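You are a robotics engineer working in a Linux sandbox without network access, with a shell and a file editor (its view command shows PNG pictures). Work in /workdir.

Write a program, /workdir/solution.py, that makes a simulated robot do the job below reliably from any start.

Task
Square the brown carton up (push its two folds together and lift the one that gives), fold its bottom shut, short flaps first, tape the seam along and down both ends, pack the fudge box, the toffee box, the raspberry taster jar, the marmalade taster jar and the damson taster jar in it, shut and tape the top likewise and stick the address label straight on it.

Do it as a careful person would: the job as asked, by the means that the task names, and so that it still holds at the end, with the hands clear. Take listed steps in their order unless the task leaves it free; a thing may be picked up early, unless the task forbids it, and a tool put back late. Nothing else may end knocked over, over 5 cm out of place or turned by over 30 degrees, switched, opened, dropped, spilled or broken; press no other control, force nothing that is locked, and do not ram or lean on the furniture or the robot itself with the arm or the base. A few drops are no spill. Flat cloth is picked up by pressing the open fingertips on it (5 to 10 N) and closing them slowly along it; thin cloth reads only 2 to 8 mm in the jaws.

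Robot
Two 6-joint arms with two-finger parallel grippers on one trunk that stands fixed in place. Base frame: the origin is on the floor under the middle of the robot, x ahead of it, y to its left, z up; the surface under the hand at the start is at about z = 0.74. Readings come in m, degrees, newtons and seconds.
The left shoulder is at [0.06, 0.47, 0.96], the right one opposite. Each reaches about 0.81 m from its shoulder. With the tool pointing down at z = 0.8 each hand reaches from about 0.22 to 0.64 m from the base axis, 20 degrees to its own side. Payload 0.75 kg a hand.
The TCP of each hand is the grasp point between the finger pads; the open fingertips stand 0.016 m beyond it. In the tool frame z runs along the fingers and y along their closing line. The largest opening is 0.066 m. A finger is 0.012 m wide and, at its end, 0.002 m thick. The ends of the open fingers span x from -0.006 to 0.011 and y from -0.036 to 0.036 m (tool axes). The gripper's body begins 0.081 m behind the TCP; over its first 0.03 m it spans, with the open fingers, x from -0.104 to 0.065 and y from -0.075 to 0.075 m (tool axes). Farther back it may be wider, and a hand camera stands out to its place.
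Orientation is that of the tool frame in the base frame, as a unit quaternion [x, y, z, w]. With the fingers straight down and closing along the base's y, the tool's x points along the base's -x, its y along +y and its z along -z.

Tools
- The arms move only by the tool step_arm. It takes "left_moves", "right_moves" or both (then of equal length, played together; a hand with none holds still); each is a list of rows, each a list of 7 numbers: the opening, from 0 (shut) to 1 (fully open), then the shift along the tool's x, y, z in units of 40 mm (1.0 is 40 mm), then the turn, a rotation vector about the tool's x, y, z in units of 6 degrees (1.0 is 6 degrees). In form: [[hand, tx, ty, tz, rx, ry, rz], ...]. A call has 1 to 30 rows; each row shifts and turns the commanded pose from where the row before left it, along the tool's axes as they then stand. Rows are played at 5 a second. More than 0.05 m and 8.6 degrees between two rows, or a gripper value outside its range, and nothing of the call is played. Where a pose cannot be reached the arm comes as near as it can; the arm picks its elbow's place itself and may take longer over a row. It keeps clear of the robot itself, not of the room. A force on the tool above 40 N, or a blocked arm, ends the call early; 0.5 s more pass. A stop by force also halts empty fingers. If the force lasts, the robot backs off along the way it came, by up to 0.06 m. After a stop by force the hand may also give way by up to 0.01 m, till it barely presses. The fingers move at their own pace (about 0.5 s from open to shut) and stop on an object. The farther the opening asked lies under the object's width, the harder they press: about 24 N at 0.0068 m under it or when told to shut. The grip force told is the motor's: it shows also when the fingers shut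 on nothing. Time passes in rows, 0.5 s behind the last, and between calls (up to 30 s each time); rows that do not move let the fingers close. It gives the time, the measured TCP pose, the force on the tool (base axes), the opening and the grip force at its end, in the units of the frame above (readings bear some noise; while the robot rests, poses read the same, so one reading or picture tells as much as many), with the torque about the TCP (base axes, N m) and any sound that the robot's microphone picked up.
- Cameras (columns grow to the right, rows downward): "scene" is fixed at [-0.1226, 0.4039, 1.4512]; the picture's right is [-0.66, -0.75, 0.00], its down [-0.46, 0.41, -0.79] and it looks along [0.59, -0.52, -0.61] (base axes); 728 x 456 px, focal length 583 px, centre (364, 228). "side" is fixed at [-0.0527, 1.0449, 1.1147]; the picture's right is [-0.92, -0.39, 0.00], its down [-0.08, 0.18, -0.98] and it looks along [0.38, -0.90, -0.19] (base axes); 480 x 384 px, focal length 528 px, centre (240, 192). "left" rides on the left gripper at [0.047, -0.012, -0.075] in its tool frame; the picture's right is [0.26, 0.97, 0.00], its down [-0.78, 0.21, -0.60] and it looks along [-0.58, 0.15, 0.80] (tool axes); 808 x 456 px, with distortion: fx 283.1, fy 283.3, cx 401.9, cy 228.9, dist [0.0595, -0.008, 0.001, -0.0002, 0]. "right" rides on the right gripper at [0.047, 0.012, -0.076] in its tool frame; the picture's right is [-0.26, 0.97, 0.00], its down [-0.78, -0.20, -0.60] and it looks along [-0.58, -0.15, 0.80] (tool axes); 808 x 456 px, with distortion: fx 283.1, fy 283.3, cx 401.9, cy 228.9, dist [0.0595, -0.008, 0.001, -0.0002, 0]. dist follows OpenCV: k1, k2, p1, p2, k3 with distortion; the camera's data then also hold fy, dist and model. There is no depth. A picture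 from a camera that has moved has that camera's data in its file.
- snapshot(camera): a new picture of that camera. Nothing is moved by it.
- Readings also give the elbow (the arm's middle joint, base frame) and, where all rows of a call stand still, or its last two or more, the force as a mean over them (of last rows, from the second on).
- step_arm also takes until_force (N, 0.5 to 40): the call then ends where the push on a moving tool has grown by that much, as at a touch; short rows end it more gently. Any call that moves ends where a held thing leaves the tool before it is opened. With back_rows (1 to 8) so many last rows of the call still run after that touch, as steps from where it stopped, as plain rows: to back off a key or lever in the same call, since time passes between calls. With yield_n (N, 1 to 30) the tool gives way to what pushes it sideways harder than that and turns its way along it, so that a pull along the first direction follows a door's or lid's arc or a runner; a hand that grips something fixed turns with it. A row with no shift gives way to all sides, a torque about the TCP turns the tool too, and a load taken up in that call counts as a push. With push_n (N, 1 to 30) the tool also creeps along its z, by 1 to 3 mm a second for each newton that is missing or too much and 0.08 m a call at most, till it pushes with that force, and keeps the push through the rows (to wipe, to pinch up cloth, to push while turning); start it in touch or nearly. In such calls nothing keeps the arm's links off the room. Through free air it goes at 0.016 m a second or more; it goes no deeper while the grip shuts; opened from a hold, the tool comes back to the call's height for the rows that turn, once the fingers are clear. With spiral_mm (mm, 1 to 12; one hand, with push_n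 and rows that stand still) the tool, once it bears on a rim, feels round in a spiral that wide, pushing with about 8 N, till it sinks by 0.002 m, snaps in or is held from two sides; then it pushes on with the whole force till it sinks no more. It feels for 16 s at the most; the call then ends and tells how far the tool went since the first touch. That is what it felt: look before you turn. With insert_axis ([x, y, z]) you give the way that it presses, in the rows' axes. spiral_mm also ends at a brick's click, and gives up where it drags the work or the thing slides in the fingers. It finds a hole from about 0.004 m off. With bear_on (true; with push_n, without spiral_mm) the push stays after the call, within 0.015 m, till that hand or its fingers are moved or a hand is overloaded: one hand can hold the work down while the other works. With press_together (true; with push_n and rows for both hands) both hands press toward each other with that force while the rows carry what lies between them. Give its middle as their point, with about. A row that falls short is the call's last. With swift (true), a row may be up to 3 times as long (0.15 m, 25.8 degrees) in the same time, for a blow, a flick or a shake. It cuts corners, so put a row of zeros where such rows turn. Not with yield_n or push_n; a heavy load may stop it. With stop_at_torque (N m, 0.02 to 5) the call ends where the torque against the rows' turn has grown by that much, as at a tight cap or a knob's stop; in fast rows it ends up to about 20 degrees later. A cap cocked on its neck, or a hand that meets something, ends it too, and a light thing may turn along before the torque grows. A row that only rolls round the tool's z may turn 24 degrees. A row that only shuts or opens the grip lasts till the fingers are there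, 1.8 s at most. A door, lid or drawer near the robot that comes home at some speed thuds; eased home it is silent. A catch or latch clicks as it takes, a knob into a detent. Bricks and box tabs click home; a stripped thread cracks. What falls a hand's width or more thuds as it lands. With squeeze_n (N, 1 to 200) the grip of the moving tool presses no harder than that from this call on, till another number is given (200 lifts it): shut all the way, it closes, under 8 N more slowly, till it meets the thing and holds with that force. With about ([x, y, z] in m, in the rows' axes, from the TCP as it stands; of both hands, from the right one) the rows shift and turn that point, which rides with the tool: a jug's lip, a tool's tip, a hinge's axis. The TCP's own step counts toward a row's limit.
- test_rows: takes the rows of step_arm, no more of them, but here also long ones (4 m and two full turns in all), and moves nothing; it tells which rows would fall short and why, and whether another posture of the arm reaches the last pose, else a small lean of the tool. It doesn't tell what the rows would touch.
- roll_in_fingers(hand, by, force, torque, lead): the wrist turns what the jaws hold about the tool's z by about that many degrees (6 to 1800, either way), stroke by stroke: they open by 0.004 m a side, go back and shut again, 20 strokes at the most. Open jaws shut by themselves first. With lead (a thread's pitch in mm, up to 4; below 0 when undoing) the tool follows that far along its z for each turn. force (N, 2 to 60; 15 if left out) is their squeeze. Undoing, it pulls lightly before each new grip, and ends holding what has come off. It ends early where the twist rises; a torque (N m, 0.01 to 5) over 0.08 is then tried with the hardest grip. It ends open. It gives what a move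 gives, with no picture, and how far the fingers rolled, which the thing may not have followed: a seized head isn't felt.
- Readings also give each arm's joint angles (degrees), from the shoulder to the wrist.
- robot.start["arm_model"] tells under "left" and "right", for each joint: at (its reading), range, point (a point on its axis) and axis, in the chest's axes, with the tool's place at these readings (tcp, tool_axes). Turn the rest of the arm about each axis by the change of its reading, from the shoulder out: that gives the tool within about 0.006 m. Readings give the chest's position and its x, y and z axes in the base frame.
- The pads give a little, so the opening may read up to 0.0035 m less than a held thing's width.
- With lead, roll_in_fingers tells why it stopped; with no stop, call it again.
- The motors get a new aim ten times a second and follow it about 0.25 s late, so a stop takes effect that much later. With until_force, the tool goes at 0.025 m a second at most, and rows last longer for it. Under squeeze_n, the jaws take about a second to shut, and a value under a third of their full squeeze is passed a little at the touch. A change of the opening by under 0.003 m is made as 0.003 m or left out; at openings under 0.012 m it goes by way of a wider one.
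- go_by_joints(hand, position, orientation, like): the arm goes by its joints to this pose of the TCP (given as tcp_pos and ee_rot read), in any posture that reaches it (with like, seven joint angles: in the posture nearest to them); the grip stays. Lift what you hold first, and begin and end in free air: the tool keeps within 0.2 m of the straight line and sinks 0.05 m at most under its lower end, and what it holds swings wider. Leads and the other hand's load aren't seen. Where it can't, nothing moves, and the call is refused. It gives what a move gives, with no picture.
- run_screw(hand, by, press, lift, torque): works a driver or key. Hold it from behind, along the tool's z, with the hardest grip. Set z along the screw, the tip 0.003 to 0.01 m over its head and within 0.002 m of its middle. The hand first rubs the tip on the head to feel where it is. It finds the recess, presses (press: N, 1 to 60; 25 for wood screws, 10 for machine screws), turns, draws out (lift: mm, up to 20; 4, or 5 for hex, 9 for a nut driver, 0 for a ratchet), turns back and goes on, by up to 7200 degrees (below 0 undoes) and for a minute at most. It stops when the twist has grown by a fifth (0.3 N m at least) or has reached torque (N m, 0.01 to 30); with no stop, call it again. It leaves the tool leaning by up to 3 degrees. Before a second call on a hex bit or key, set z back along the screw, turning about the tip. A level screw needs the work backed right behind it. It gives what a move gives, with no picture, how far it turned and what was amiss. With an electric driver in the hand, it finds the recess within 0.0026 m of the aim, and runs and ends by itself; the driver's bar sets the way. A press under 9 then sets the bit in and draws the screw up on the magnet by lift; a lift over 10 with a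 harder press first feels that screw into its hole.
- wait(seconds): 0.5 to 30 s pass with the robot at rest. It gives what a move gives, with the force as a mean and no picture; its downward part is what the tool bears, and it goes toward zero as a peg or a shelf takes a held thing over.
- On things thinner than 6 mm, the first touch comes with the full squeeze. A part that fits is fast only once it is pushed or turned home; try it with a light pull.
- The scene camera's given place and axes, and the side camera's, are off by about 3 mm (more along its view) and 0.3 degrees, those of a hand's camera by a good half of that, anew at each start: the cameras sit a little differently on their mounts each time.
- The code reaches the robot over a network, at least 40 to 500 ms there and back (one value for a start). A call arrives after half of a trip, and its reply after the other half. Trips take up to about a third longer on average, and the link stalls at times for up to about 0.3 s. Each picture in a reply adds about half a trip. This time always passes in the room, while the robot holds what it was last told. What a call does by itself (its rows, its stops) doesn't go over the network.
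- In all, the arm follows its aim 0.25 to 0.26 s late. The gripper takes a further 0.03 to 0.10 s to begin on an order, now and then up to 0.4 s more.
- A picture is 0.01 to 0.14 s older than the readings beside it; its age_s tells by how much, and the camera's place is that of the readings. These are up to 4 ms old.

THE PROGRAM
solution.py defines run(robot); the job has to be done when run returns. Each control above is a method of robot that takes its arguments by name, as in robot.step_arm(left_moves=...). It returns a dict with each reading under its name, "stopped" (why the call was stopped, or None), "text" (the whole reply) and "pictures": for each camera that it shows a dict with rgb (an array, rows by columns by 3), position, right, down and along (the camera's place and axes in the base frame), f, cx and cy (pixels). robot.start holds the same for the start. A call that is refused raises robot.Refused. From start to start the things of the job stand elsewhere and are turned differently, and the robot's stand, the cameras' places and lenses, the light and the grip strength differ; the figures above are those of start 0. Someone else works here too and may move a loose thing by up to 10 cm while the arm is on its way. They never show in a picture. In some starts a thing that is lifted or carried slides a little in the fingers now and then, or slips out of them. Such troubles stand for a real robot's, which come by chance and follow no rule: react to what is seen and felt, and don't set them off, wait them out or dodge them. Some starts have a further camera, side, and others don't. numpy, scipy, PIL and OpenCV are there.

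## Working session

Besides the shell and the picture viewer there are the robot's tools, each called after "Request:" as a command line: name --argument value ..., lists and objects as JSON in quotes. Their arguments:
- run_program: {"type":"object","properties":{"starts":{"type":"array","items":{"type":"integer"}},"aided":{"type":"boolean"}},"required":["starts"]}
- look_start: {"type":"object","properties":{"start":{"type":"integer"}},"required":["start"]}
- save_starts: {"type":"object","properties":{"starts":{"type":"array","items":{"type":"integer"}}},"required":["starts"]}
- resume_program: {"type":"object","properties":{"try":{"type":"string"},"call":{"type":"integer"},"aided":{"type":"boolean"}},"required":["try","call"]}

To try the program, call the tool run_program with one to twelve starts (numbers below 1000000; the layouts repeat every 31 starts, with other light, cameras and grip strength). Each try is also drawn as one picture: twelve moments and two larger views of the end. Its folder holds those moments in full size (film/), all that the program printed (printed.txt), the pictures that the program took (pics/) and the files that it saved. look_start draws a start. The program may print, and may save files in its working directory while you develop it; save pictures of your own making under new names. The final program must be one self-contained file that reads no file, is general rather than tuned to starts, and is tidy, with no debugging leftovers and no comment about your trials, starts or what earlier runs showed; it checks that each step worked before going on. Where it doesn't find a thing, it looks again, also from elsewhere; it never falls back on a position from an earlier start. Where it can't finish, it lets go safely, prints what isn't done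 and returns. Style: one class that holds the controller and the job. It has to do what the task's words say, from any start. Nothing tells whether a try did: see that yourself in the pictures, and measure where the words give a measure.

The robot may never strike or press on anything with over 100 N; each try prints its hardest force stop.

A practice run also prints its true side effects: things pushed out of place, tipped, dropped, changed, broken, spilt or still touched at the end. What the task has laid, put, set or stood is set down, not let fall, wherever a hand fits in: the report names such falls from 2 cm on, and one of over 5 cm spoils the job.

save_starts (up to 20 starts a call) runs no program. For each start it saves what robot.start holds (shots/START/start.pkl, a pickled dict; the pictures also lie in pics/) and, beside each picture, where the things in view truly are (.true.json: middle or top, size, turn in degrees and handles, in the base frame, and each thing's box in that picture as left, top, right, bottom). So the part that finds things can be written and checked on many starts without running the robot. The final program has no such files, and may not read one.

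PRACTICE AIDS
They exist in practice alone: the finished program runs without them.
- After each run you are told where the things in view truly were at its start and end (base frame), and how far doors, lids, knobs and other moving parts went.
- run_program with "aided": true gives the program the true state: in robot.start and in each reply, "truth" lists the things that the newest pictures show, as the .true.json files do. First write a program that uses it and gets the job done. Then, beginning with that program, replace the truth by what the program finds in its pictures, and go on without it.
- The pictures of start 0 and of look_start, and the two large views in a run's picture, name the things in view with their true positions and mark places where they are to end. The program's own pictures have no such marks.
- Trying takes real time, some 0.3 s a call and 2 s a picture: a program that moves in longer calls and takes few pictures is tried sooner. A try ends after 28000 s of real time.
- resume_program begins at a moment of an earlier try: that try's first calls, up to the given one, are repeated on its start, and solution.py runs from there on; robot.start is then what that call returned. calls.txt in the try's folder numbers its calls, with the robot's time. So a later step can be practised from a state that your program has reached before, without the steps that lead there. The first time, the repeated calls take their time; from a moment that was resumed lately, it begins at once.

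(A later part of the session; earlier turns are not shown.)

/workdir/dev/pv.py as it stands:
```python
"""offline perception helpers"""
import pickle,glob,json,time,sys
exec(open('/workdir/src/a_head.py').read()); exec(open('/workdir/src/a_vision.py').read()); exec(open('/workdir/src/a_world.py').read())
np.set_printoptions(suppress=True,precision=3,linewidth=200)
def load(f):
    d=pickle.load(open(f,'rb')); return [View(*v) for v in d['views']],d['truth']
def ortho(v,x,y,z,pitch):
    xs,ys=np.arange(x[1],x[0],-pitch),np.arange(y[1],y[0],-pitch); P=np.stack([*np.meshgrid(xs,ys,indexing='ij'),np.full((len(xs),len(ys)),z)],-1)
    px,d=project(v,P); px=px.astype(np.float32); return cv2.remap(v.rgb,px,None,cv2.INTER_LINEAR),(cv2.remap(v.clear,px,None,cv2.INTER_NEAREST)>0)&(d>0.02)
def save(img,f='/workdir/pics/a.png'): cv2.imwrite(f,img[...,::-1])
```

```bash
cd /workdir && awk '$1>=488 && $1<=560' runs/077_start103/log.txt | cut -d' ' -f1,3- | cut -c1-130; awk '$1>=440 && $1<=485' runs/077_start100/log.txt | cut -d' ' -f1,3- | cut -c1-170; for r in 104 117 118; do echo == $r; grep -B4 -A1 "check: the tape gun" runs/077_start$r/log.txt | cut -d' ' -f1,3- | cut -c1-110; done
```

```text
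490 picked l[297,106,1016] b[0,1,2] r[573,-341,820] b[2,1,6] w41.0 | bt=-48 ft=-50 lt=1 w=88 c[453,-1,792] y-90 t90 
498 set l[362,389,1078] b[4,-1,1] r[391,-64,774] b[0,0,0] w41.0 | bb=90 fb=90 ft=-50 lb=90 rb=90 w=88 c[453,-1,792] y-90 t90 
501 packed l[362,390,1078] b[4,-2,1] r[389,-3,948] b[1,0,0] w51.9 | bt=-48 fb=90 ft=-50 lt=1 w=88 w=88 c[453,-1,792] y-90 t90 
502   goods fud[12,-71,-82]y180t0
507 find carton standing moved[0,0] q[0.29 0.   1.21] err[0,-3] -0.2
511 find toffee bo  moved[0,1] q[0.27 0.68 1.28] err[-1,0] -0.2
519 find toffee bo  moved[10,90] q[0.33 0.92 0.59] err[-1,0] -0.1
519   check: the toffee box cannot be taken where it is [3,-1,5]w66 [-1,0,0]w66
519 WARN recover packed the toffee box cannot be taken where it is
528 find toffee bo  moved[0,0] q[0.32 0.89 0.64] err[-1,0] -0.1
536 find toffee bo  moved[-1,-1] q[0.35 0.96 0.51] err[-1,-1] 0.5
543 picked l[306,126,1035] b[1,-1,-5] r[613,-139,823] b[4,3,11] w44.4 | bt=-48 fb=90 ft=-50 lt=1 rb=90 w=88 c[453,-1,792] y-90 t90
552 set l[306,126,1036] b[1,-1,-6] r[455,-238,767] b[-3,-2,-4] w44.4 | bt=-48 fb=90 ft=-50 lt=1 rb=90 w=88 c[453,-1,792] y-90 t90 
554 carried tof 4 [62,-14] [45,-24]
559 find carton standing moved[0,0] q[0.27 0.   1.22] err[0,-3] 0.0
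442 find carton standing moved[3,-4] q[0.19 0.   1.09] err[1,-4] 0.6
442   flaps {'left': 0, 'right': 0, 'far': 5, 'near': 0} [373,-4,843] 3.5 {'rt': 0, 'lt': 0, 'bt': 1, 'ft': 1, 'rb': 90}
449 astride l[444,7,901] b[0,0,3] w40.0 r[298,-15,904] b[-2,0,2] w39.8 | bt=1 fb=90 w=88 w=88 c[449,4,792] y-87 t90 
451 bent flaps l[523,16,849] b[4,5,1] w40.0 r[224,-33,843] b[-4,4,6] w40.0 | bb=90 bt=-95 fb=90 ft=-92 c[447,4,792] y-86 t90 
458 find carton standing moved[-3,2] q[0.28 0.   1.06] err[0,-3] -0.1
458   flaps {'left': 0, 'right': 0, 'far': -30, 'near': -50} [370,-3,843] 4.0 {'lt': 0, 'rt': 0, 'bt': -50, 'ft': -48, 'rb': 90}
458   check: the flaps do not stay open [2,-2,2]w66 [-2,1,3]w66
458 WARN recover bent flaps the flaps do not stay open
468 find carton standing moved[0,0] q[0.29 0.   1.08] err[0,-3] -0.1
468   flaps {'left': 0, 'right': 0, 'far': -30, 'near': -50} [370,-3,843] 3.9 {'lt': 0, 'rt': 0, 'bt': -50, 'ft': -48, 'rb': 90}
474 astride l[480,22,899] b[0,-2,3] w40.0 r[239,-28,892] b[1,1,1] w39.8 | bb=90 bt=-50 fb=90 ft=-48 w=88 c[445,6,792] y-86 t90 
476 bent flaps l[521,25,845] b[2,-2,5] w40.3 r[217,-32,847] b[-1,3,3] w40.0 | bb=90 bt=-92 fb=90 ft=-96 c[445,4,792] y-87 t90 
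483 find carton standing moved[-3,0] q[0.28 0.   1.06] err[-2,-2] 0.9
483   flaps {'left': 0, 'right': 0, 'far': -40, 'near': -50} [367,-3,843] 4.1 {'lt': 0, 'rt': 0, 'bt': -51, 'ft': -53, 'lb': 90}
483 CK 7
483 == stage 7 pack
== 104
721 find tape gun  moved[0,0] q[0.36 0.99 1.02] err[5,1] 0.7
725 find tape gun  moved[-1,-1] q[0.36 0.99 0.83] err[3,0] 0.9
733 gun taken l[319,-56,848] b[4,-5,0] r[590,-456,865] b[4,4,8] w21.7 | bt=90 ft=90 lb=90 lt=90 w=88 rt=90 c[4
735 seat [-0.3 -7.9 -7.   0.3  1.9] 0.3
735   check: the tape gun has slipped in the fingers [4,-5,0]w66 [3,4,7]w22
735 WARN recover gun taken the tape gun has slipped in the fingers
== 117
865 seat [ 1.  -3.1 -4.9 -0.5 -2.1] 0.33
896 rips 10 of 9
897 stretch 2 l[381,-29,845] b[-2,-3,4] r[291,-29,861] b[1,-3,1] w21.8 | bt=90 fb=90 ft=90 lb=90 lt=90 w=88 rt
900 seat [ -0.8  -8.  -10.7  -0.2  -0.6] 0.31
900   check: the tape gun has slipped in the fingers [-2,-3,4]w0 [-1,-11,-1]w22
900 WARN recover stretch 2 the tape gun has slipped in the fingers
== 118
863 stretch 2 l[380,-33,846] b[2,-1,3] r[294,-34,857] b[1,1,4] w21.8 | bt=90 fb=90 ft=90 lb=90 lt=90 w=88 rt=9
866 seat [ 0.8  6.3 -6.1 -0.5 -4.3] 0.38
885 rips 1 of 3
887 seat [ 5.6  8.5  5.5  0.2 -1.4] 0.08
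887   check: the tape gun has slipped in the fingers [2,-1,3]w0 [1,-2,-1]w24
887 WARN recover stretch 2 the tape gun has slipped in the fingers
```

```bash
cd /workdir && export OMP_NUM_THREADS=1; python3 dev/pf.py -d runs/077_start100/find0458.views; grep -h "  flaps" runs/07[567]*/log.txt | python3 -c "
import sys,re,ast,collections
E=collections.Counter()
for l in sys.stdin:
    a,b=[ast.literal_eval(x) for x in re.findall(r'\{.*?\}',l)]
    if not b: continue
    for k,t in(('far','bt'),('near','ft')):
        if '843]' in l and t in b: E[k,int(round(b[t]/25)*25),int(round((a[k]-b[t])/5)*5)]+=1
for k in sorted(E): print(k,E[k],end='; ')"
```

```text
/077_start100/find0458.views carton standing [ 0.37  -0.003] 4.0 [0.28 0.   1.06] [-0. -3.] -0.1 [array([0.25, 0.42]), array([0.2 , 0.46]), array([0.4 , 0.18])]
('far', -50, -10) 2; ('far', -50, -5) 4; ('far', -50, 0) 19; ('far', -50, 5) 11; ('far', -50, 10) 10; ('far', -50, 20) 2; ('far', 0, -5) 2; ('far', 0, 0) 33; ('far', 0, 5) 11; ('near', -50, -5) 24; ('near', -50, 0) 18; ('near', -50, 5) 5; ('near', -50, 10) 1; ('near', 0, -5) 3; ('near', 0, 0) 42; ('near', 0, 5) 1; 
```

View /workdir/pics/a.png

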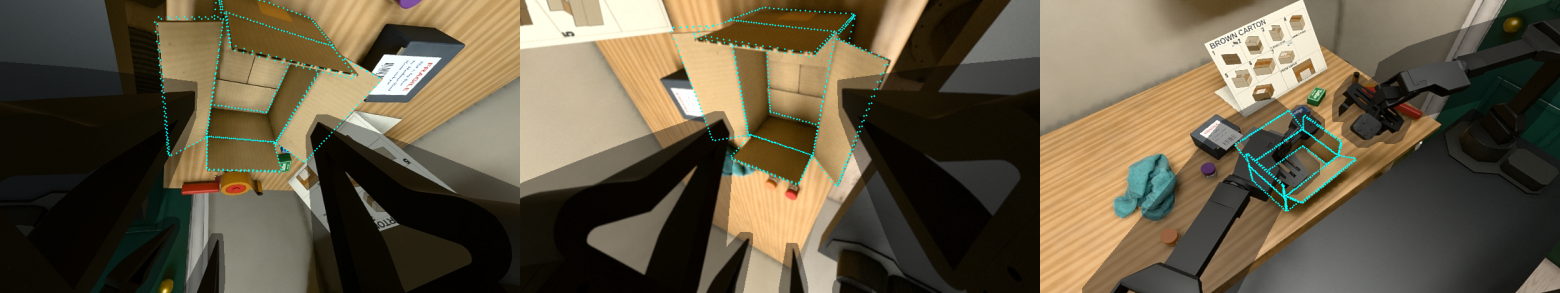

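```bash
cd /workdir; wc -l src/*.py dev/devtail.py; cat src/e_carton.py
```

```text
   219 src/a_head.py
   197 src/a_vision.py
   113 src/a_world.py
   231 src/b_ctrl.py
   231 src/c_look.py
   220 src/d_goods.py
   212 src/e_carton.py
    84 src/f_shut.py
   177 src/g_tape.py
   117 src/h_turn.py
    28 src/i_pack.py
   111 src/j_label.py
   105 src/k_main.py
   194 dev/devtail.py
  2239 total

    # ---------------------------------------------------------------- squaring the carton up

    def choose_workplace(self):
        """The carton is squared up and turned as far to the left as it takes to keep the right hand off the gun."""
        def room(left):
            self.turning = PACKING + [0, left]
            self.squaring = self.turning - [0, WIDTH / 2]
            poses = self.fold_aims(2, apart=0.014, flat=(self.squaring, 0)), self.clamp_aims(np.r_[self.turning, TUBE_GRIP], 0, 90, apart=0.03)
            return min(0.6, self.ease('right', [pose['right'] for pose in poses], self.blocks['tape gun']))
        room(max(np.arange(0, 0.135, 0.01), key=room))
        self.workplace = slab((0, 0.51), (-1, self.turning[1] + 0.37), (TABLE, 1))

    def clear_workplace(self):
        """Takes the goods off the place where the carton is worked on, and off its way there."""
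        place, yaw = self.places['carton']
        way = [moved(BULK['carton'][0], place + (self.squaring - place) * t, yaw * (1 - t)) for t in np.linspace(0.3, 1, 4)]
        self.keep_out = [self.workplace, *way]
        self.arrange(self.in_the_way)
        self.check(not any(map(self.in_the_way, GOODS)), 'there is no room to work on the carton')

    def press_aims(self, t, height, force=0.0, grip=0.0):
        """A fingertip of each hand on the flat carton, so far along its way to where it is squared up."""
        (place, yaw), aims = self.places['carton'], {}
        for h, spread in zip(HANDS, self.spread):
            here, start, end = (np.r_[place + (self.squaring - place) * k, TABLE + height] + turn(Z, yaw * (1 - k)) @ Y * spread for k in (t, 0, 1))
            friction = (end - start) / max(np.linalg.norm(end - start), 0.01) * 0.35 * (t > 0)
            aims[h] = self.finger_aim(h, here, 0, (friction - Z) * force, grip)
        return aims

    def choose_spread(self):
        """Sets the fingertips on the flat carton as far apart as the things round it allow."""
        def ease(spread):
            self.spread = spread
            poses = [self.press_aims(t, 0.008) for t in (0, 0.5, 1)] + [self.press_aims(t, 0.1, grip=1.0) for t in (0, 1)]
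            return min(0.6, *(self.ease(h, [pose[h] for pose in poses], self.obstacles('table', 'carton')) for h in HANDS))
        self.spread = max(((0.13, -0.13), (0.15, -0.1), (0.11, -0.15), (0.16, -0.07)), key=ease)

    def slide_flat(self):
        for _ in range(5):
            self.clear_workplace()
            self.choose_spread()
            self.travel(**self.press_aims(0, 0.1, grip=1.0))
            if self.locate_flat() > 0.015:
                continue
            if not self.flat_in_place():
                self.move(**self.press_aims(0, 0.03))
                self.sweep(0.08, [self.press_aims(0, 0.008), self.press_aims(0, 0.008, 7)], hold=1)
                self.sweep(0.08, [self.press_aims(t, 0.008, 7) for t in (0.33, 0.67, 1)], hold=1)
                self.sweep(0.15, [self.press_aims(1, 0.008), self.press_aims(1, 0.03), self.press_aims(1, 0.1, grip=1.0)])
                self.record('carton', self.squaring, 0)
                self.locate_flat()
            if self.flat_in_place():
                return
        raise Mishap('the flat carton does not come to its place')

    def flat_in_place(self):
        place, yaw = self.places['carton']
        return np.linalg.norm(place - self.squaring) < 0.016 and abs(yaw) < 4.5

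    def fold_aims(self, opened, force=0.0, apart=0.0, up=0.0, flat=None):
        """One edge of each hand's shut fingertips on a fold of the carton, which is opened by so many degrees.

        The right fold rises until its wall stands; from there on, the left one does."""
        right, left = min(opened, 84), max(0, opened - 84)
        folds = {'left': LENGTH * np.array([0, cos(left), sin(left)]), 'right': WIDTH * np.array([0, -cos(right), sin(right)])}
        tools = {'left': (frame([0, -sin(45), -cos(45)], x=-X), [0.003, -0.002, TIP]),
                 'right': (frame([0, sin(38), -cos(38)], x=-Y), [-0.004, 0, TIP])}
        place, yaw = flat or self.places['carton']
        R, line, aims = turn(Z, yaw), unit(folds['left'] - folds['right']), {}
        down = {'left': np.interp(opened, [50, 84], [0.25, 0]), 'right': np.interp(opened, [2, 12], [0.25, 0])}
        for h, (axes, edge) in tools.items():
            point = folds[h] + [0, (WIDTH - LENGTH) / 2 + SIDE[h] * apart, TABLE + BOARD + up + self.level[h]] - axes @ edge
            aims[h] = Aim(np.r_[place, 0] + R @ point, R @ axes, 0.0, -force * (SIDE[h] * R @ line + down[h] * Z))
        return aims

    def bend(self, first, last, force):
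        self.sweep(0.07, [self.fold_aims(angle, force(angle)) for angle in np.linspace(first, last, 2 + int(abs(last - first) / 5))])

    def open_flat(self):
        """Pushes the folds together, lifts the one that gives, and bends the creases well past square."""
        def force(angle):
            return np.interp(angle, [2, 15, 50, 90], [17, 15, 10, 7])
        self.level = dict.fromkeys(HANDS, 0.0)
        self.travel(**self.fold_aims(2, apart=0.014, up=0.04))
        self.settle(*HANDS, within=0.003)
        down = self.fold_aims(2, apart=0.014, up=-0.005)
        self.sweep(0.04, [down, {h: aim._replace(push=-Z * 3) for h, aim in down.items()}], hold=1)
        tips = np.array([[x, y, TIP] for x in (-0.004, 0.01) for y in (-0.002, 0.002)])
        self.level = {h: np.clip(min(self.point(h, tip)[2] for tip in tips) - TABLE, -0.005, 0.005) for h in HANDS}
        self.mark('touched')
        self.sweep(0.03, [self.fold_aims(2, apart=0.014), self.fold_aims(2, apart=-0.002), self.fold_aims(2, 17)], hold=1)
        self.mark('pushed')
        self.bend(2, 12, force)
        self.bend(12, 50, force)
        self.mark('half')
        if abs(np.linalg.norm(self.point('left', Z * TIP) - self.point('right', Z * TIP)) - 0.328) > 0.018:
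            self.bend(50, 2, lambda angle: 8)
            self.move(0.05, **self.fold_aims(2, apart=0.02, up=0.01))
            raise Mishap('the carton did not open')
        self.bend(50, 84, force)
        place, yaw = self.places['carton']
        self.record_tube(place + turn(Z, yaw)[:2, 1] * WIDTH * (0.5 - cos(82)), yaw, 82)
        self.bend(84, 132, force)
        self.move(hold=8, **self.fold_aims(132, 7))
        self.mark('bent')
        self.bend(132, 90, lambda angle: np.interp(angle, [90, 132], [2, 6]))
        self.move(0.05, **self.fold_aims(76, apart=0.02, up=0.003))
        self.move(**self.fold_aims(76, apart=0.06, up=0.03))
        self.mark('tube')

    def record_tube(self, place, yaw, opened):
        self.places['tube'], self.opened = (place, yaw), opened
        self.blocks['carton'] = [moved(block, place, yaw, 0.006) for block in tube_model(opened).blocks]

    def stands(self):
        """Looks for the opened carton, which may lie on a wall or stand on end; tells whether it stands."""
        (place, yaw), lying = self.places['tube'], tube_model(self.opened)
        found, views = self.find('carton', [lying, carton_model(UPSIDE_DOWN, UNFOLDED)], np.r_[place, TABLE + 0.1], yaw, 15, HANDS)
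        if found.model is not lying:
            self.record_carton(np.r_[found.place, UPSIDE_DOWN], found.yaw)
            return True
        for _ in range(2):
            self.opened = likeliest(views, tube_model, range(50, 112, 2), found)
            found = fit(views, tube_model(self.opened), (*found.place, found.yaw), (0.008, 0.025, 3), 0.005)
        self.record_tube(found.place, found.yaw, self.opened)
        return False

    def stand_up(self):
        if not self.stands():
            self.tip_tube()
            self.check(self.stands(), 'the carton has not turned with the hands')

    def tip_tube(self):
        """Clamps the tube by its short walls and stands it on its top flaps.

        The hands shear it a little past square, so that its spring keeps it against all four fingertips."""
        def clamp(centre, yaw, pitch, **more):
            return self.clamp_aims(centre, yaw, pitch, shear=4, **more)
        place, yaw = self.places['tube']
        middle = np.r_[place + turn(Z, yaw)[:2, 1] * WIDTH / 2 * cos(self.opened), TUBE_GRIP]
        aloft, slant = np.r_[self.turning, 0.925], 0.04 * abs(cos(self.opened))
        down = np.r_[self.turning, UPSIDE_DOWN - DEPTH / 2] + X * (TUBE_GRIP - TABLE - WIDTH / 2 - BOARD)
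        self.travel(**clamp(middle + Z * 0.02, yaw, 90, apart=0.03 + slant))
        self.move(0.05, **clamp(middle, yaw, 90, apart=0.02 + slant))
        self.settle(*HANDS, within=0.003)
        self.sweep(0.05, [clamp(middle, yaw, 90, force=force) for force in (0, 10)], hold=1)
        self.check_clamp()
        self.mark('tube clamped')
        self.sweep(0.08, [clamp(aloft, 0, pitch, force=10) for pitch in (90, 120, 150, 180)])
        self.check_clamp()
        self.move(0.08, **clamp(down + Z * 0.015, 0, 180, force=10))
        self.move(0.04, hold=1, **clamp(down, 0, 180, force=10))
        self.sweep(0.05, [self.clamp_aims(down, 0, 180, apart=apart) for apart in (0, 0.04)])
        self.record_tube(self.turning, 0, self.opened)
        self.record_carton(np.r_[self.turning, UPSIDE_DOWN], 0)
        self.mark('stood')

    def check_clamp(self):
        span = np.linalg.norm(self.point('left', Z * TIP) - self.point('right', Z * TIP))
        self.check(abs(span - LENGTH - 2 * BOARD) < 0.016, 'the carton is not between the hands')

    def clamp_aims(self, centre, yaw, pitch, leans=(0, 0), apart=0.0, force=0.0, shear=0.0):
        """Open fingertips on both short walls; at pitch 0 they are level and the hand cameras face down."""
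        aims, along = {}, turn(Z, yaw) @ Y
        for h, lean in zip(HANDS, leans):
            s = SIDE[h]
            R = turn(Z, yaw) @ turn(Y, pitch) @ turn(Z, -shear) @ turn(X, s * lean) @ frame(-s * Y, x=-Z)
            tips = centre + s * along * (LENGTH / 2 + BOARD + apart + 0.007 * abs(sin(lean)))
            aims[h] = Aim(tips - R @ [0.003, 0, TIP], R, 1.0, -s * along * force)
        return aims

    def on_carton(self, along, across, up):
        """A point given from the middle of the carton's rim: along the seam, across it and up."""
        return self.rim + turn(Z, self.yaw) @ [across, along, up]

    def tool(self, tilt_across, tilt_along, heading):
        """Tool axes in the carton's frame: pointing down, turned by the heading, then leant toward +x and +y."""
        lean = np.radians([-tilt_along, tilt_across, 0])
        return turn(Z, self.yaw) @ exp(lean) @ turn(Z, heading) @ frame(-Z, x=-X)

    def on_flap(self, flap, angle, radius, aside=0.0):
        """A point on the outer face of a flap that is folded in by the angle, and the face's normal."""
        out, half, sunk = FLAPS[flap]
        along, normal = Z * cos(angle) - out * sin(angle), out * cos(angle) + Z * sin(angle)
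        point = out * half - Z * sunk + along * radius + normal * BOARD + np.abs(np.cross(Z, out)) * aside
        return self.rim + turn(Z, self.yaw) @ point, turn(Z, self.yaw) @ normal

    def push_aim(self, flap, angle, radius, aside, R, grip, force=0.0):
        """The foremost corner of the fingertips on a flap, with their middle at that radius."""
        point, normal = self.on_flap(flap, angle, radius, aside)
        corners = np.array([[x, y * (grip * SPAN / 2 + 0.002), 0] for x in (-0.007, 0.007) for y in (-1, 1)]) @ R.T
        return Aim(point - R @ [0.003, 0, TIP] - normal * (corners @ normal).min(), R, grip, -force * normal)

    def pull_aim(self, flap, angle, radius, aside, R, force=0.0):
        """Open fingers astride a flap, the tip of the outer one on it."""
        point, normal = self.on_flap(flap, angle, radius, aside)
        outer = np.sign(R[:, 1] @ turn(Z, self.yaw) @ FLAPS[flap][0])
        return Aim(point - R @ [0.003, outer * SPAN / 2, TIP], R, 1.0, -force * normal)

    def pinch_aim(self, flap, angle, radius, aside, R, grip, push=(0, 0, 0)):
        """Fingers on both faces of a flap and turned with it; R is for the upright flap."""
        point, normal = self.on_flap(flap, angle, radius, aside)
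        R = turn(np.cross(turn(Z, self.yaw) @ FLAPS[flap][0], Z), angle) @ R
        return Aim(point - normal * BOARD / 2 - R @ [0.003, 0, TIP], R, grip, push)

    def sweep(self, speed, poses, **more):
        """Both hands through a list of aims for the two."""
        return self.move(speed, **{h: [pose[h] for pose in poses] for h in HANDS}, **more)

    def way(self, along, across, up):
        return turn(Z, self.yaw) @ [across, along, up]
```

```bash
cd /workdir; cat src/a_head.py src/b_ctrl.py
```

```text
"""Erects a carton, packs it, tapes it shut and labels it with two soft-jointed arms."""
import contextlib
import itertools
import math
from collections import namedtuple

import cv2
import numpy as np
from scipy.optimize import least_squares, minimize
from scipy.spatial.distance import cdist
from scipy.spatial.transform import Rotation
from scipy.stats import theilslopes

X, Y, Z = np.eye(3)
HANDS = ('left', 'right')
OTHER = {'left': 'right', 'right': 'left'}
SIDE = {'left': 1.0, 'right': -1.0}         # sign of y on the hand's own side

# The arm: six joints from the shoulder out.
LOW = np.radians([-170, -100, 5, -170, 10, -170])
HIGH = np.radians([170, 66, 170, 170, 123, 170])
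PLAY = np.radians([0.15, 0.65, 0.48, 0.25, 0.28, 0.28])    # lag that friction leaves in each joint
STIFFNESS = np.array([100.0, 265.0, 240.0, 15.0, 37.0, 10.0])    # N m per radian
UPPER_ARM, FOREARM, WRIST = np.array([0.06, 0.0, 0.3]), 0.3, 0.1997
FLANGE = np.array([[0, 0, 1.0], [0, 1, 0], [-1, 0, 0]])
SPAN, TIP = 0.066, 0.016                    # largest opening; fingertips beyond the TCP

# Usual errors of the joints' readings and of a hand camera's place and axes, and postures that show them.
JOINT_ERROR = np.array([0.015, 0.015, 0.015, 0.04, 0.04, 0.04])
MOUNT_ERROR = np.array([0.0025, 0.0025, 0.0025, 0.003, 0.003, 0.003])
SURVEY = [(45, 12, 78, 0, 80, 45), (50, 5, 80, -15, 100, 30), (45, -25, 120, 0, 55, 65), (30, 10, 85, 45, 40, 95),
          (-10, -10, 110, 40, 35, 115), (-10, 20, 70, 50, 105, 65), (-15, -10, 120, 45, 105, -20),
          (0, -25, 120, 20, 90, -35), (-10, -30, 120, 5, 65, -55)]
REST = (15, -15, 100, 0, 85, 15)

TABLE = 0.74
LENGTH, WIDTH, DEPTH, FLAP, BOARD = 0.21, 0.15, 0.101, 0.076, 0.0035      # the carton

# Where it is worked on.
PACKING, TAPING, TAPING_YAW = np.array([0.37, 0.0]), np.array([0.365, -0.095]), 50.0

# Its flaps: the way out, the hinge's distance from the middle and its depth under the rim.
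FLAPS = {'left': (Y, LENGTH / 2, 0.004), 'right': (-Y, LENGTH / 2, 0.004),
         'far': (X, WIDTH / 2, 0.0), 'near': (-X, WIDTH / 2, 0.0)}
LONG = ('far', 'near')

# The tape gun in its own frame: x from the handle to the nose, y toward the blade.
ROLLER, HANDLE = np.array([0.141, -0.051, 0.0]), np.array([-0.046, -0.0165, -0.009])
GUN_MIDDLE = TABLE + 0.029      # the height of that frame while the gun lies on its side
GUN_TILT, GUN_DROOP = 37, 3     # of the fingers toward its nose; of the lifted gun, until its handle meets the hand

# The seam is taped in four stretches. Each has a way for the roller to come by and places for it to press on, given
# along the seam, up from the rim and by the gun's lean; the way that it presses; and how often the tape rips on it.
Stretch = namedtuple('Stretch', 'way places along down rips')
END = LENGTH / 2 + 0.014
STRETCHES = (Stretch([(-END - 0.025, -0.04, 53), (-END - 0.012, -0.05, 54)],
                     [(-END, up, 55) for up in np.linspace(-0.05, -0.006, 5)], 6, 1.8, 3),
             Stretch([(-END - 0.006, 0.018, 40), (-0.1, 0.024, 15), (-0.099, 0.022, -10)],
                     [(along, 0.012, -10) for along in np.linspace(-0.099, -0.055, 5)], 0, 9, 3),
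             Stretch([(-0.049, 0.022, -10)], [(along, 0.012, -10) for along in np.linspace(-0.049, 0.097, 14)], 0, 9, 9),
             Stretch([(0.11, 0.022, -25), (END + 0.01, 0.014, -48), (END + 0.009, -0.004, -67)],
                     [(END, up, -68 - up * 130) for up in np.linspace(-0.004, -0.048, 5)], -6, 1.8, 3))

# What is packed: its size, the squeeze that it bears, and the places for its kind in the order of filling.
# A place lies along and across the carton; the hand tilts toward its camera and leans along the carton for it.
Good, Slot = namedtuple('Good', 'size squeeze slots'), namedtuple('Slot', 'along across tilt lean')
JAR = Good((0.044, 0.044, 0.042), 18, (Slot(-0.017, 0.047, 20, 0), Slot(-0.017, -0.045, -9, 0), Slot(0.011, 0.001, 5, 0)))
GOODS = {'fudge box': Good((0.085, 0.042, 0.028), 10, (Slot(-0.062, 0.012, 10, -23),)),
         'toffee box': Good((0.075, 0.045, 0.034), 10, (Slot(0.063, 0.014, 10, 23),)),
         'raspberry taster jar': JAR, 'marmalade taster jar': JAR, 'damson taster jar': JAR}
SWINGS = list(itertools.product(range(-50, 41, 10), (1, -1)))      # of the hand off the label's length; its camera's side
LABEL, FEEDER = (0.114, 0.076), 0.815       # the label's size, and its height where it is taken
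TILTS = (0, 12, 24, 36, 48, -12)    # of the hand, for taking a thing from one spot to another
HOLD, FLOOR = 0.013, -0.092     # the fingertips under a thing's top; the carton's floor under its rim

# A place for the tool: position, axes, opening (None keeps it) and the force it is to exert.
Aim = namedtuple('Aim', 'p R grip push', defaults=(None, (0.0, 0.0, 0.0)))
Block = namedtuple('Block', 'centre R half')
View = namedtuple('View', 'camera rgb lens distortion place position axes clear')
Colour = namedtuple('Colour', 'hue tolerance saturation value')
Model = namedtuple('Model', 'blocks rings spots colour least', defaults=((), (), None, 0.1))     # least: support of its edges
Fit = namedtuple('Fit', 'place yaw edges tint shown model')
Grasp = namedtuple('Grasp', 'ease hand aim heading tilt')
EDGE = 0.03     # the slope in a picture's log brightness, a pixel, that counts as half an edge


def unit(v):
    v = np.asarray(v, float)
    return v / np.linalg.norm(v)


def turn(axis, degrees):
    return cv2.Rodrigues(unit(axis) * math.radians(degrees))[0]


def exp(vector):
    return cv2.Rodrigues(np.asarray(vector, float))[0]


def log(R):
    return Rotation.from_matrix(R).as_rotvec()


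def frame(z, x=None, y=None):
    """Axes with the given z, and x or y as near as may be to the given one."""
    z = unit(z)
    if y is not None:
        x = np.cross(y, z)
    x = unit(x - z * np.dot(x, z))
    return np.column_stack([x, np.cross(z, x), z])


def sin(degrees):
    return math.sin(math.radians(degrees))


def cos(degrees):
    return math.cos(math.radians(degrees))


def spin(axis, angle):
    """Rotation about the x, y or z axis (0, 1, 2), in radians."""
    c, s, R = math.cos(angle), math.sin(angle), np.eye(3)
    i, j = (axis + 1) % 3, (axis + 2) % 3
    R[i, i], R[i, j], R[j, i], R[j, j] = c, -s, s, c
    return R


def shoulder(hand):
    return np.array([0.06, 0.47 * SIDE[hand], 0.96])


def linkage(hand, q):
    """TCP, tool axes, and a point on and the direction of each joint's axis."""
    s, base = -SIDE[hand], shoulder(hand)
    waist = spin(2, s * q[0])
    elbow = base + waist @ spin(1, q[1]) @ UPPER_ARM
    forearm = waist @ spin(1, q[1] + q[2] - math.pi / 2)
    wrist = elbow + forearm[:, 0] * FOREARM
    rolled = forearm @ spin(0, s * q[3])
    R = rolled @ spin(1, q[4]) @ spin(0, s * q[5]) @ FLANGE
    points = np.array([base, base, elbow, wrist, wrist, wrist])
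    axes = np.array([s * Z, waist[:, 1], waist[:, 1], s * forearm[:, 0], rolled[:, 1], s * R[:, 2]])
    return wrist + R[:, 2] * WRIST, R, points, axes


def forward(hand, q):
    return linkage(hand, q)[:2]


def inverse(hand, p, R):
    """Joint angles for a tool pose, or None where it is out of reach."""
    s, w = -SIDE[hand], p - R[:, 2] * WRIST - shoulder(hand)
    upper, crank = np.linalg.norm(UPPER_ARM), math.atan2(UPPER_ARM[0], UPPER_ARM[2])
    c = (w @ w - upper ** 2 - FOREARM ** 2) / (2 * upper * FOREARM)
    if abs(c) > 1:
        return None
    bend = math.acos(c)
    lean = math.atan2(math.hypot(w[0], w[1]), w[2]) - math.atan2(FOREARM * math.sin(bend), upper + FOREARM * c)
    heading = math.atan2(w[1], w[0])
    M = (spin(2, heading) @ spin(1, lean + bend - math.pi / 2)).T @ R @ FLANGE.T
    return np.array([s * heading, lean - crank, bend + crank, s * math.atan2(M[1, 0], -M[2, 0]),
                     math.acos(np.clip(M[0, 0], -1, 1)), s * math.atan2(M[0, 1], M[0, 2])])


def leeway(q):
    """Degrees to the nearest joint limit; a stretched elbow and a wrist over the shoulder count as such."""
    if q is None:
        return -90.0
    ahead = UPPER_ARM[0] * math.cos(q[1]) + UPPER_ARM[2] * math.sin(q[1]) + FOREARM * math.sin(q[1] + q[2])
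    return math.degrees(min((q - LOW).min(), (HIGH - q).min(), q[2] - 0.45, (ahead - 0.05) / 0.2))


def shell(x, y, z, pitch=0.014):
    """Points on the faces of a box with the given extents."""
    axes = [np.linspace(a, b, max(2, math.ceil((b - a) / pitch) + 1)) for a, b in (x, y, z)]
    grid = np.stack(np.meshgrid(*axes, indexing='ij'), -1).reshape(-1, 3)
    return grid[((grid == grid.min(0)) | (grid == grid.max(0))).any(1)]


HAND_PARTS = [shell((-0.038, 0.022), (-0.075, 0.075), (-0.100, -0.077), 0.02),      # rail, cameras and wrist
              shell((0.040, 0.066), (-0.030, 0.030), (-0.097, -0.073), 0.03),
              shell((-0.104, -0.060), (-0.022, 0.022), (-0.135, -0.088), 0.025),
              shell((-0.035, 0.035), (-0.035, 0.035), (-0.225, -0.100), 0.036)]


def finger_shapes(width):
    """Points on each finger, in the tool frame."""
    points = []
    for z in np.linspace(TIP, -0.068, 8):
        low, high, thick = (np.interp(-z, [-TIP, 0.02, 0.045], v) for v in
                            ([-0.004, -0.018, -0.028], [0.010, 0.021, 0.028], [0.002, 0.020, 0.027]))
        points += [[x, width / 2 + y, z] for x in (low, high) for y in (0.001, thick)]
    return [np.array(points) * [1, side, 1] for side in (1, -1)]


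def gap(points, blocks):
    """Signed distance of each point from the nearest of the blocks."""
    centre, R, half = map(np.array, zip(*blocks))
    x, y, z = np.moveaxis(np.abs((points - centre[:, None]) @ R) - half[:, None], -1, 0)
    outside = np.sqrt(np.maximum(x, 0) ** 2 + np.maximum(y, 0) ** 2 + np.maximum(z, 0) ** 2)
    return (outside + np.minimum(np.maximum(np.maximum(x, y), z), 0)).min(0)


def between(a, b, t):
    return Aim(a.p + (b.p - a.p) * t, a.R @ exp(log(a.R.T @ b.R) * t), b.grip,
               np.multiply(a.push, 1 - t) + np.multiply(b.push, t))


def shifted(aim, by, **changes):
    return aim._replace(p=aim.p + by, **changes)


GUN = np.vstack([shell((-0.153, -0.03), (-0.03, -0.004), (-0.02, 0.02), 0.02),
                 shell((0.06, 0.153), (-0.063, -0.02), (-0.029, 0.029), 0.02),
                 [[0.032 + 0.055 * cos(a), 0.0075 + 0.055 * sin(a), z] for a in range(0, 360, 20) for z in (-0.029, 0.029)]])
SHAPES = [np.vstack(HAND_PARTS + finger_shapes(SPAN * k / 4)) for k in range(5)]
REACH = np.array([0.5, 0.5, 0.4, 0.2, 0.22, 0.11])      # how far the tool sweeps for a radian of each joint


class Mishap(Exception):
    """A step did not go as it should."""


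class Job:
    def __init__(self, robot):
        self.robot, self.reading = robot, robot.start
        self.offset = {h: np.zeros(6) for h in HANDS}       # true joint angles less their readings
        self.rise = np.zeros(3)                             # where the arms truly stand, less where they are said to
        self.command = {h: self.joints(h) for h in HANDS}   # what the robot holds, as it reads joints
        self.lag = {h: np.zeros(6) for h in HANDS}          # which way each joint moved last
        self.trim = {h: np.zeros(6) for h in HANDS}
        self.aim = {h: Aim(*self.pose(h), 1.0) for h in HANDS}
        self.contact = {h: Z * TIP for h in HANDS}          # where a hand exerts its force, in its own frame
        self.load = {h: np.empty((0, 3)) for h in HANDS}    # points on what a hand carries
        self.blocks = {'table': [slab((-0.5, 1.5), (-1.5, 1.5), (0, TABLE))], 'stand': [slab((-0.6, 0.18), (-0.6, 0.6), (0, 0.83))]}
        self.held = dict.fromkeys(HANDS)
        self.level = dict.fromkeys(HANDS, 0.0)              # where each hand feels the table, less its height
        self.places, self.packed, self.keep_out = {}, [], []
        self.opened, self.rim, self.yaw, self.flaps = 0, None, 0.0, dict(UNFOLDED)
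        self.turning, self.squaring, self.workplace, self.spread = None, None, None, None
        self.gun_place, self.gun_home = None, None          # where the gun belongs; the aim for taking or laying it
        self.gun_axes, self.gun_width, self.seat, self.rips = None, 0.0, np.zeros(5), 0
        self.untaped, self.weight = [], None                # stretches of the seam; the aim that holds the flaps down
        self.taken_from, self.swing, self.labelled = {}, None, False
        self.random = np.random.default_rng(0)
        self.mount, self.mount_error = {}, {camera: np.zeros(6) for camera in (*HANDS, 'scene')}
        for h in HANDS:
            p, R = forward(h, np.radians(np.delete(robot.start['arm_model'][h]['at'], 2)))
            data = robot.start['pictures'][h]
            self.mount[h] = R.T @ (data['position'] - p), R.T @ camera_axes(data)

    @staticmethod
    def check(condition, complaint):
        if not condition:
            raise Mishap(complaint)

    # ---------------------------------------------------------------- moving the arms

    def joints(self, hand):
        return np.radians(np.delete(self.reading[hand + '_joint angles'], 2))

    def pose(self, hand):
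        """Where the tool truly is."""
        p, R = forward(hand, self.joints(hand) + self.offset[hand])
        return p + self.rise, R

    def point(self, hand, on_tool):
        p, R = self.pose(hand)
        return p + R @ on_tool

    def behind(self, hand):
        """How far the fingertips, or the working end of what they hold, stay behind their aim."""
        aim, contact = self.aim[hand], self.contact[hand]
        return aim.p + aim.R @ contact - self.point(hand, contact)

    def width(self, hand):
        return self.reading[hand + '_width']

    def free_hands(self):
        return [h for h in HANDS if not self.held[h]]

    def solve(self, hand, aim):
        q = inverse(hand, aim.p - self.rise, aim.R)
        if leeway(q) < -12 or (q < LOW - 0.06).any() or (q > HIGH + 0.05).any():
            raise Mishap(f'the {hand} hand cannot reach {np.round(aim.p, 3)}')
        return q

    def rows(self, hand, path, postures):
        """Rows for step_arm that lead the joints by their friction and by the force to be exerted."""
        rows = []
        for aim, before, q in zip(path, postures, postures[1:]):
            self.lag[hand] = np.clip(self.lag[hand] + (q - before) / 0.003, -1, 1)
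            p, R, points, axes = linkage(hand, q)
            torque = np.cross(axes, p + R @ self.contact[hand] - points) @ aim.push
            command = q - self.offset[hand] + self.lag[hand] * PLAY + self.trim[hand] + torque / STIFFNESS
            grip = self.aim[hand].grip if aim.grip is None else aim.grip
            (p0, R0), (p1, R1) = forward(hand, self.command[hand]), forward(hand, command)
            rows.append([grip, *(R0.T @ (p1 - p0) / 0.04), *(np.degrees(log(R0.T @ R1)) / 6)])
            self.command[hand], self.aim[hand] = command, aim._replace(grip=grip)
        return np.array(rows)

    def follow(self, paths, **options):
        """Plays a path for each hand given."""
        count = max(map(len, paths.values()))
        paths = {h: path + path[-1:] * (count - len(path)) for h, path in paths.items()}
        postures = {h: [self.solve(h, aim) for aim in (self.aim[h], *path)] for h, path in paths.items()}
        rows = {h: self.rows(h, path, postures[h]) for h, path in paths.items()}
        size = np.max([[np.linalg.norm(r[:, 1:4], axis=1) / 1.2, np.linalg.norm(r[:, 4:], axis=1) / 1.4]
                       for r in rows.values()], axis=(0, 1))
        parts = np.maximum(1, np.ceil(size)).astype(int)
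        for h in rows:
            rows[h] = np.array([piece for row, n in zip(rows[h], parts) for piece in self.split(row, n)])
        for first in range(0, parts.sum(), 30):
            moves = {h + '_moves': r[first:first + 30].tolist() for h, r in rows.items()}
            self.reading = self.robot.step_arm(**moves, **options)
            self.rips += self.reading['text'].partition('heard:')[2].partition('\n')[0].count('rip')
            if self.reading['stopped'] or 'commanded pose is now' in self.reading['text']:
                for h in HANDS:
                    self.command[h], self.lag[h], self.trim[h] = self.joints(h), np.zeros(6), np.zeros(6)
                    self.aim[h] = Aim(*self.pose(h), self.aim[h].grip)
                raise Mishap(self.reading['stopped'] or 'a move fell short')

    @staticmethod
    def split(row, count):
        step = exp(np.radians(row[4:]) * 6 / count).T
        return [[row[0], *(np.linalg.matrix_power(step, k) @ row[1:4] / count), *(row[4:] / count)]
                for k in range(count)]

    def move(self, speed=0.15, hold=0, options=None, **aims):
        """Straight moves through an aim or a list of aims for each hand given, in step with each other."""
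        aims = {h: a if isinstance(a, list) else [a] for h, a in aims.items()}
        paths, last = {h: [] for h in aims}, dict(self.aim)
        for k in range(max(map(len, aims.values()))):
            goal = {h: a[min(k, len(a) - 1)] for h, a in aims.items()}
            count = max(math.ceil(max(np.linalg.norm(a.p - last[h].p) * 5 / speed,
                                      np.linalg.norm(log(last[h].R.T @ a.R)) / min(0.13, 0.04 + speed),
                                      np.linalg.norm(np.subtract(a.push, last[h].push)) / 3, 0.5))
                        for h, a in goal.items())
            for h, a in goal.items():
                paths[h] += [between(last[h], a, (i + 1) / count) for i in range(count)]
            last = goal
        return self.follow({h: p + p[-1:] * hold for h, p in paths.items()}, **(options or {}))

    def settle(self, *hands, within=0.0015):
        """Takes out what the joints still lag behind their aim in free air."""
        for _ in range(3):
            late = [h for h in hands if np.linalg.norm(self.behind(h)) > within]
            if not late:
                return
            for h in late:
                error = self.solve(h, self.aim[h]) - self.joints(h) - self.offset[h]
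                error[np.abs(error) < 0.0012] = 0
                same = np.sign(error) * self.lag[h] > 0.5
                self.trim[h] = np.clip(self.trim[h] + 0.8 * error * same, -0.03, 0.03)
                self.lag[h] = np.where(error == 0, self.lag[h], np.sign(error))
            self.follow({h: [self.aim[h]] * 2 for h in late})

    def grip(self, hand, opening, **options):
        self.follow({hand: [self.aim[hand]._replace(grip=opening)] * 3}, **options)

    def body(self, hand, q, opening=1.0):
        """Points on the hand, its load and its arm, and the radius round each."""
        p, R, joints, _ = linkage(hand, q)
        shape = np.vstack([SHAPES[round(opening * 4)], self.load[hand]])
        t = np.linspace(0, 1, 9)[:, None]
        arm = np.vstack([joints[2] + (joints[3] - joints[2]) * t, joints[2] + (joints[1] - joints[2]) * t[:5]])
        return np.vstack([p + shape @ R.T, arm]), np.r_[np.zeros(len(shape)), np.full(len(arm), 0.035)]

    def obstacles(self, *but):
        return [block for name, blocks in self.blocks.items() if name not in (*but, *self.held.values()) for block in blocks]

    def clearance(self, hand, q, opening=1.0, blocks=None, other=None):
        """Least distance of an arm from the known things and from the other arm at its joints `other`."""
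        points, radius = self.body(hand, q, opening)
        least = (gap(points, blocks or self.obstacles()) - radius).min()
        return least if other is None else min(least, self.apart(hand, q, other))

    def apart(self, hand, q, other):
        (points, radius), (theirs, their_radius) = self.body(hand, q), self.body(OTHER[hand], other)
        return (cdist(points[::2], theirs[::2]) - radius[::2, None] - their_radius[::2]).min() - 0.02

    def route(self, hand, aim, other):
        """Joint angles along a way clear of things, found by growing two trees toward each other."""
        start, goal = self.solve(hand, self.aim[hand]), self.solve(hand, aim)
        opening, slope = max(self.aim[hand].grip, aim.grip or 0), 0.4       # slope: how fast the way gets clear at its ends
        ends = [(q, self.clearance(hand, q, opening, other=other) - 0.003) for q in (start, goal)]

        def free(a, b):
            for t in np.linspace(1, 0, 1 + math.ceil(np.linalg.norm((b - a) * REACH) / 0.015 + 1e-9))[:-1]:
                q = a + (b - a) * t
                need = min(0.03, *(c + slope * np.linalg.norm((q - end) * REACH) for end, c in ends))
                if leeway(q) < min(0, leeway(start), leeway(goal)) - 2 or self.clearance(hand, q, opening, other=other) < need:
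                    return False
            return True

        way, trees = [start, goal] if free(start, goal) else None, ([[start]], [[goal]])
        exits = [inverse(hand, end.p + Z * up - end.R[:, 2] * back, end.R)
                 for up, back in ((0.06, 0), (0.03, 0.05), (0.12, 0), (0.09, 0.08)) for end in (self.aim[hand], aim)]
        for attempt in range(1500):
            if way:
                break
            own, far, slope = trees[attempt % 2], trees[1 - attempt % 2], 0.4 if attempt < 150 else 0.1
            branch = own[self.random.integers(len(own)) * (attempt >= len(exits))]
            q = np.clip(branch[-1] + self.random.normal(0, 0.05, 6) / REACH + [0, -0.1, 0, 0, 0, 0], LOW, HIGH)
            q = exits[attempt] if attempt < len(exits) else q
            if leeway(q) >= 0 and free(branch[-1], q):
                own.append(branch + [q])
                nearest = sorted(far, key=lambda b: np.linalg.norm((b[-1] - q) * REACH))[:3]
                way = next(((own[-1] + b[::-1])[::-1 if attempt % 2 else 1] for b in nearest if free(q, b[-1])), None)
        self.check(way, f'there is no clear way for the {hand} arm')
        short = [0]
        while short[-1] < len(way) - 1:
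            i = short[-1]
            short.append(next(j for j in range(len(way) - 1, i, -1) if j == i + 1 or free(way[i], way[j])))
        path = []
        for a, b in zip(short, short[1:]):
            step = way[b] - way[a]
            (p0, R0), (p1, R1) = forward(hand, way[a]), forward(hand, way[b])
            count = math.ceil(max(np.linalg.norm(p1 - p0) / 0.04, np.linalg.norm(log(R0.T @ R1)) / 0.125,
                                  np.abs(step).max() / 0.14, 0.5))
            path += [way[a] + step * (k + 1) / count for k in range(count)]
        return path

    def travel(self, **aims):
        """Takes each hand given to its aim through free air; an idle hand that is in the way withdraws."""
        here = {h: self.solve(h, self.aim[h]) for h in HANDS}
        for h in set(HANDS) - set(aims):
            idle = not self.held[h] and not np.any(self.aim[h].push)
            if idle and self.apart(h, here[h], self.solve(OTHER[h], aims[OTHER[h]])) < 0.08:
                aims = {h: self.rest_aim(h), **aims}
        there = {h: self.solve(h, aim) for h, aim in aims.items()}
        ways = {h: self.route(h, aim, here[OTHER[h]] if len(aims) == 1 else None) for h, aim in aims.items()}
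        if len(ways) == 2:
            count = max(map(len, ways.values()))
            gaps = [self.apart('left', *(ways[h][min(k, len(ways[h]) - 1)] for h in HANDS)) for k in range(count)]
            if min(gaps) < min(0.02, gaps[0], gaps[-1]) - 0.005:
                for h in sorted(HANDS, key=lambda h: -self.apart(h, there[h], here[OTHER[h]])):
                    self.play_route({h: self.route(h, aims[h], self.solve(OTHER[h], self.aim[OTHER[h]]))}, aims)
                return
        self.play_route(ways, aims)

    def play_route(self, ways, aims):
        for h in ways:
            self.trim[h] = np.zeros(6)
        self.follow({h: [Aim(*forward(h, q), aims[h].grip) for q in way] + [aims[h]] for h, way in ways.items()})

    @staticmethod
    def rest_aim(hand):
        return Aim(*forward(hand, np.radians(REST)), 1.0)
```

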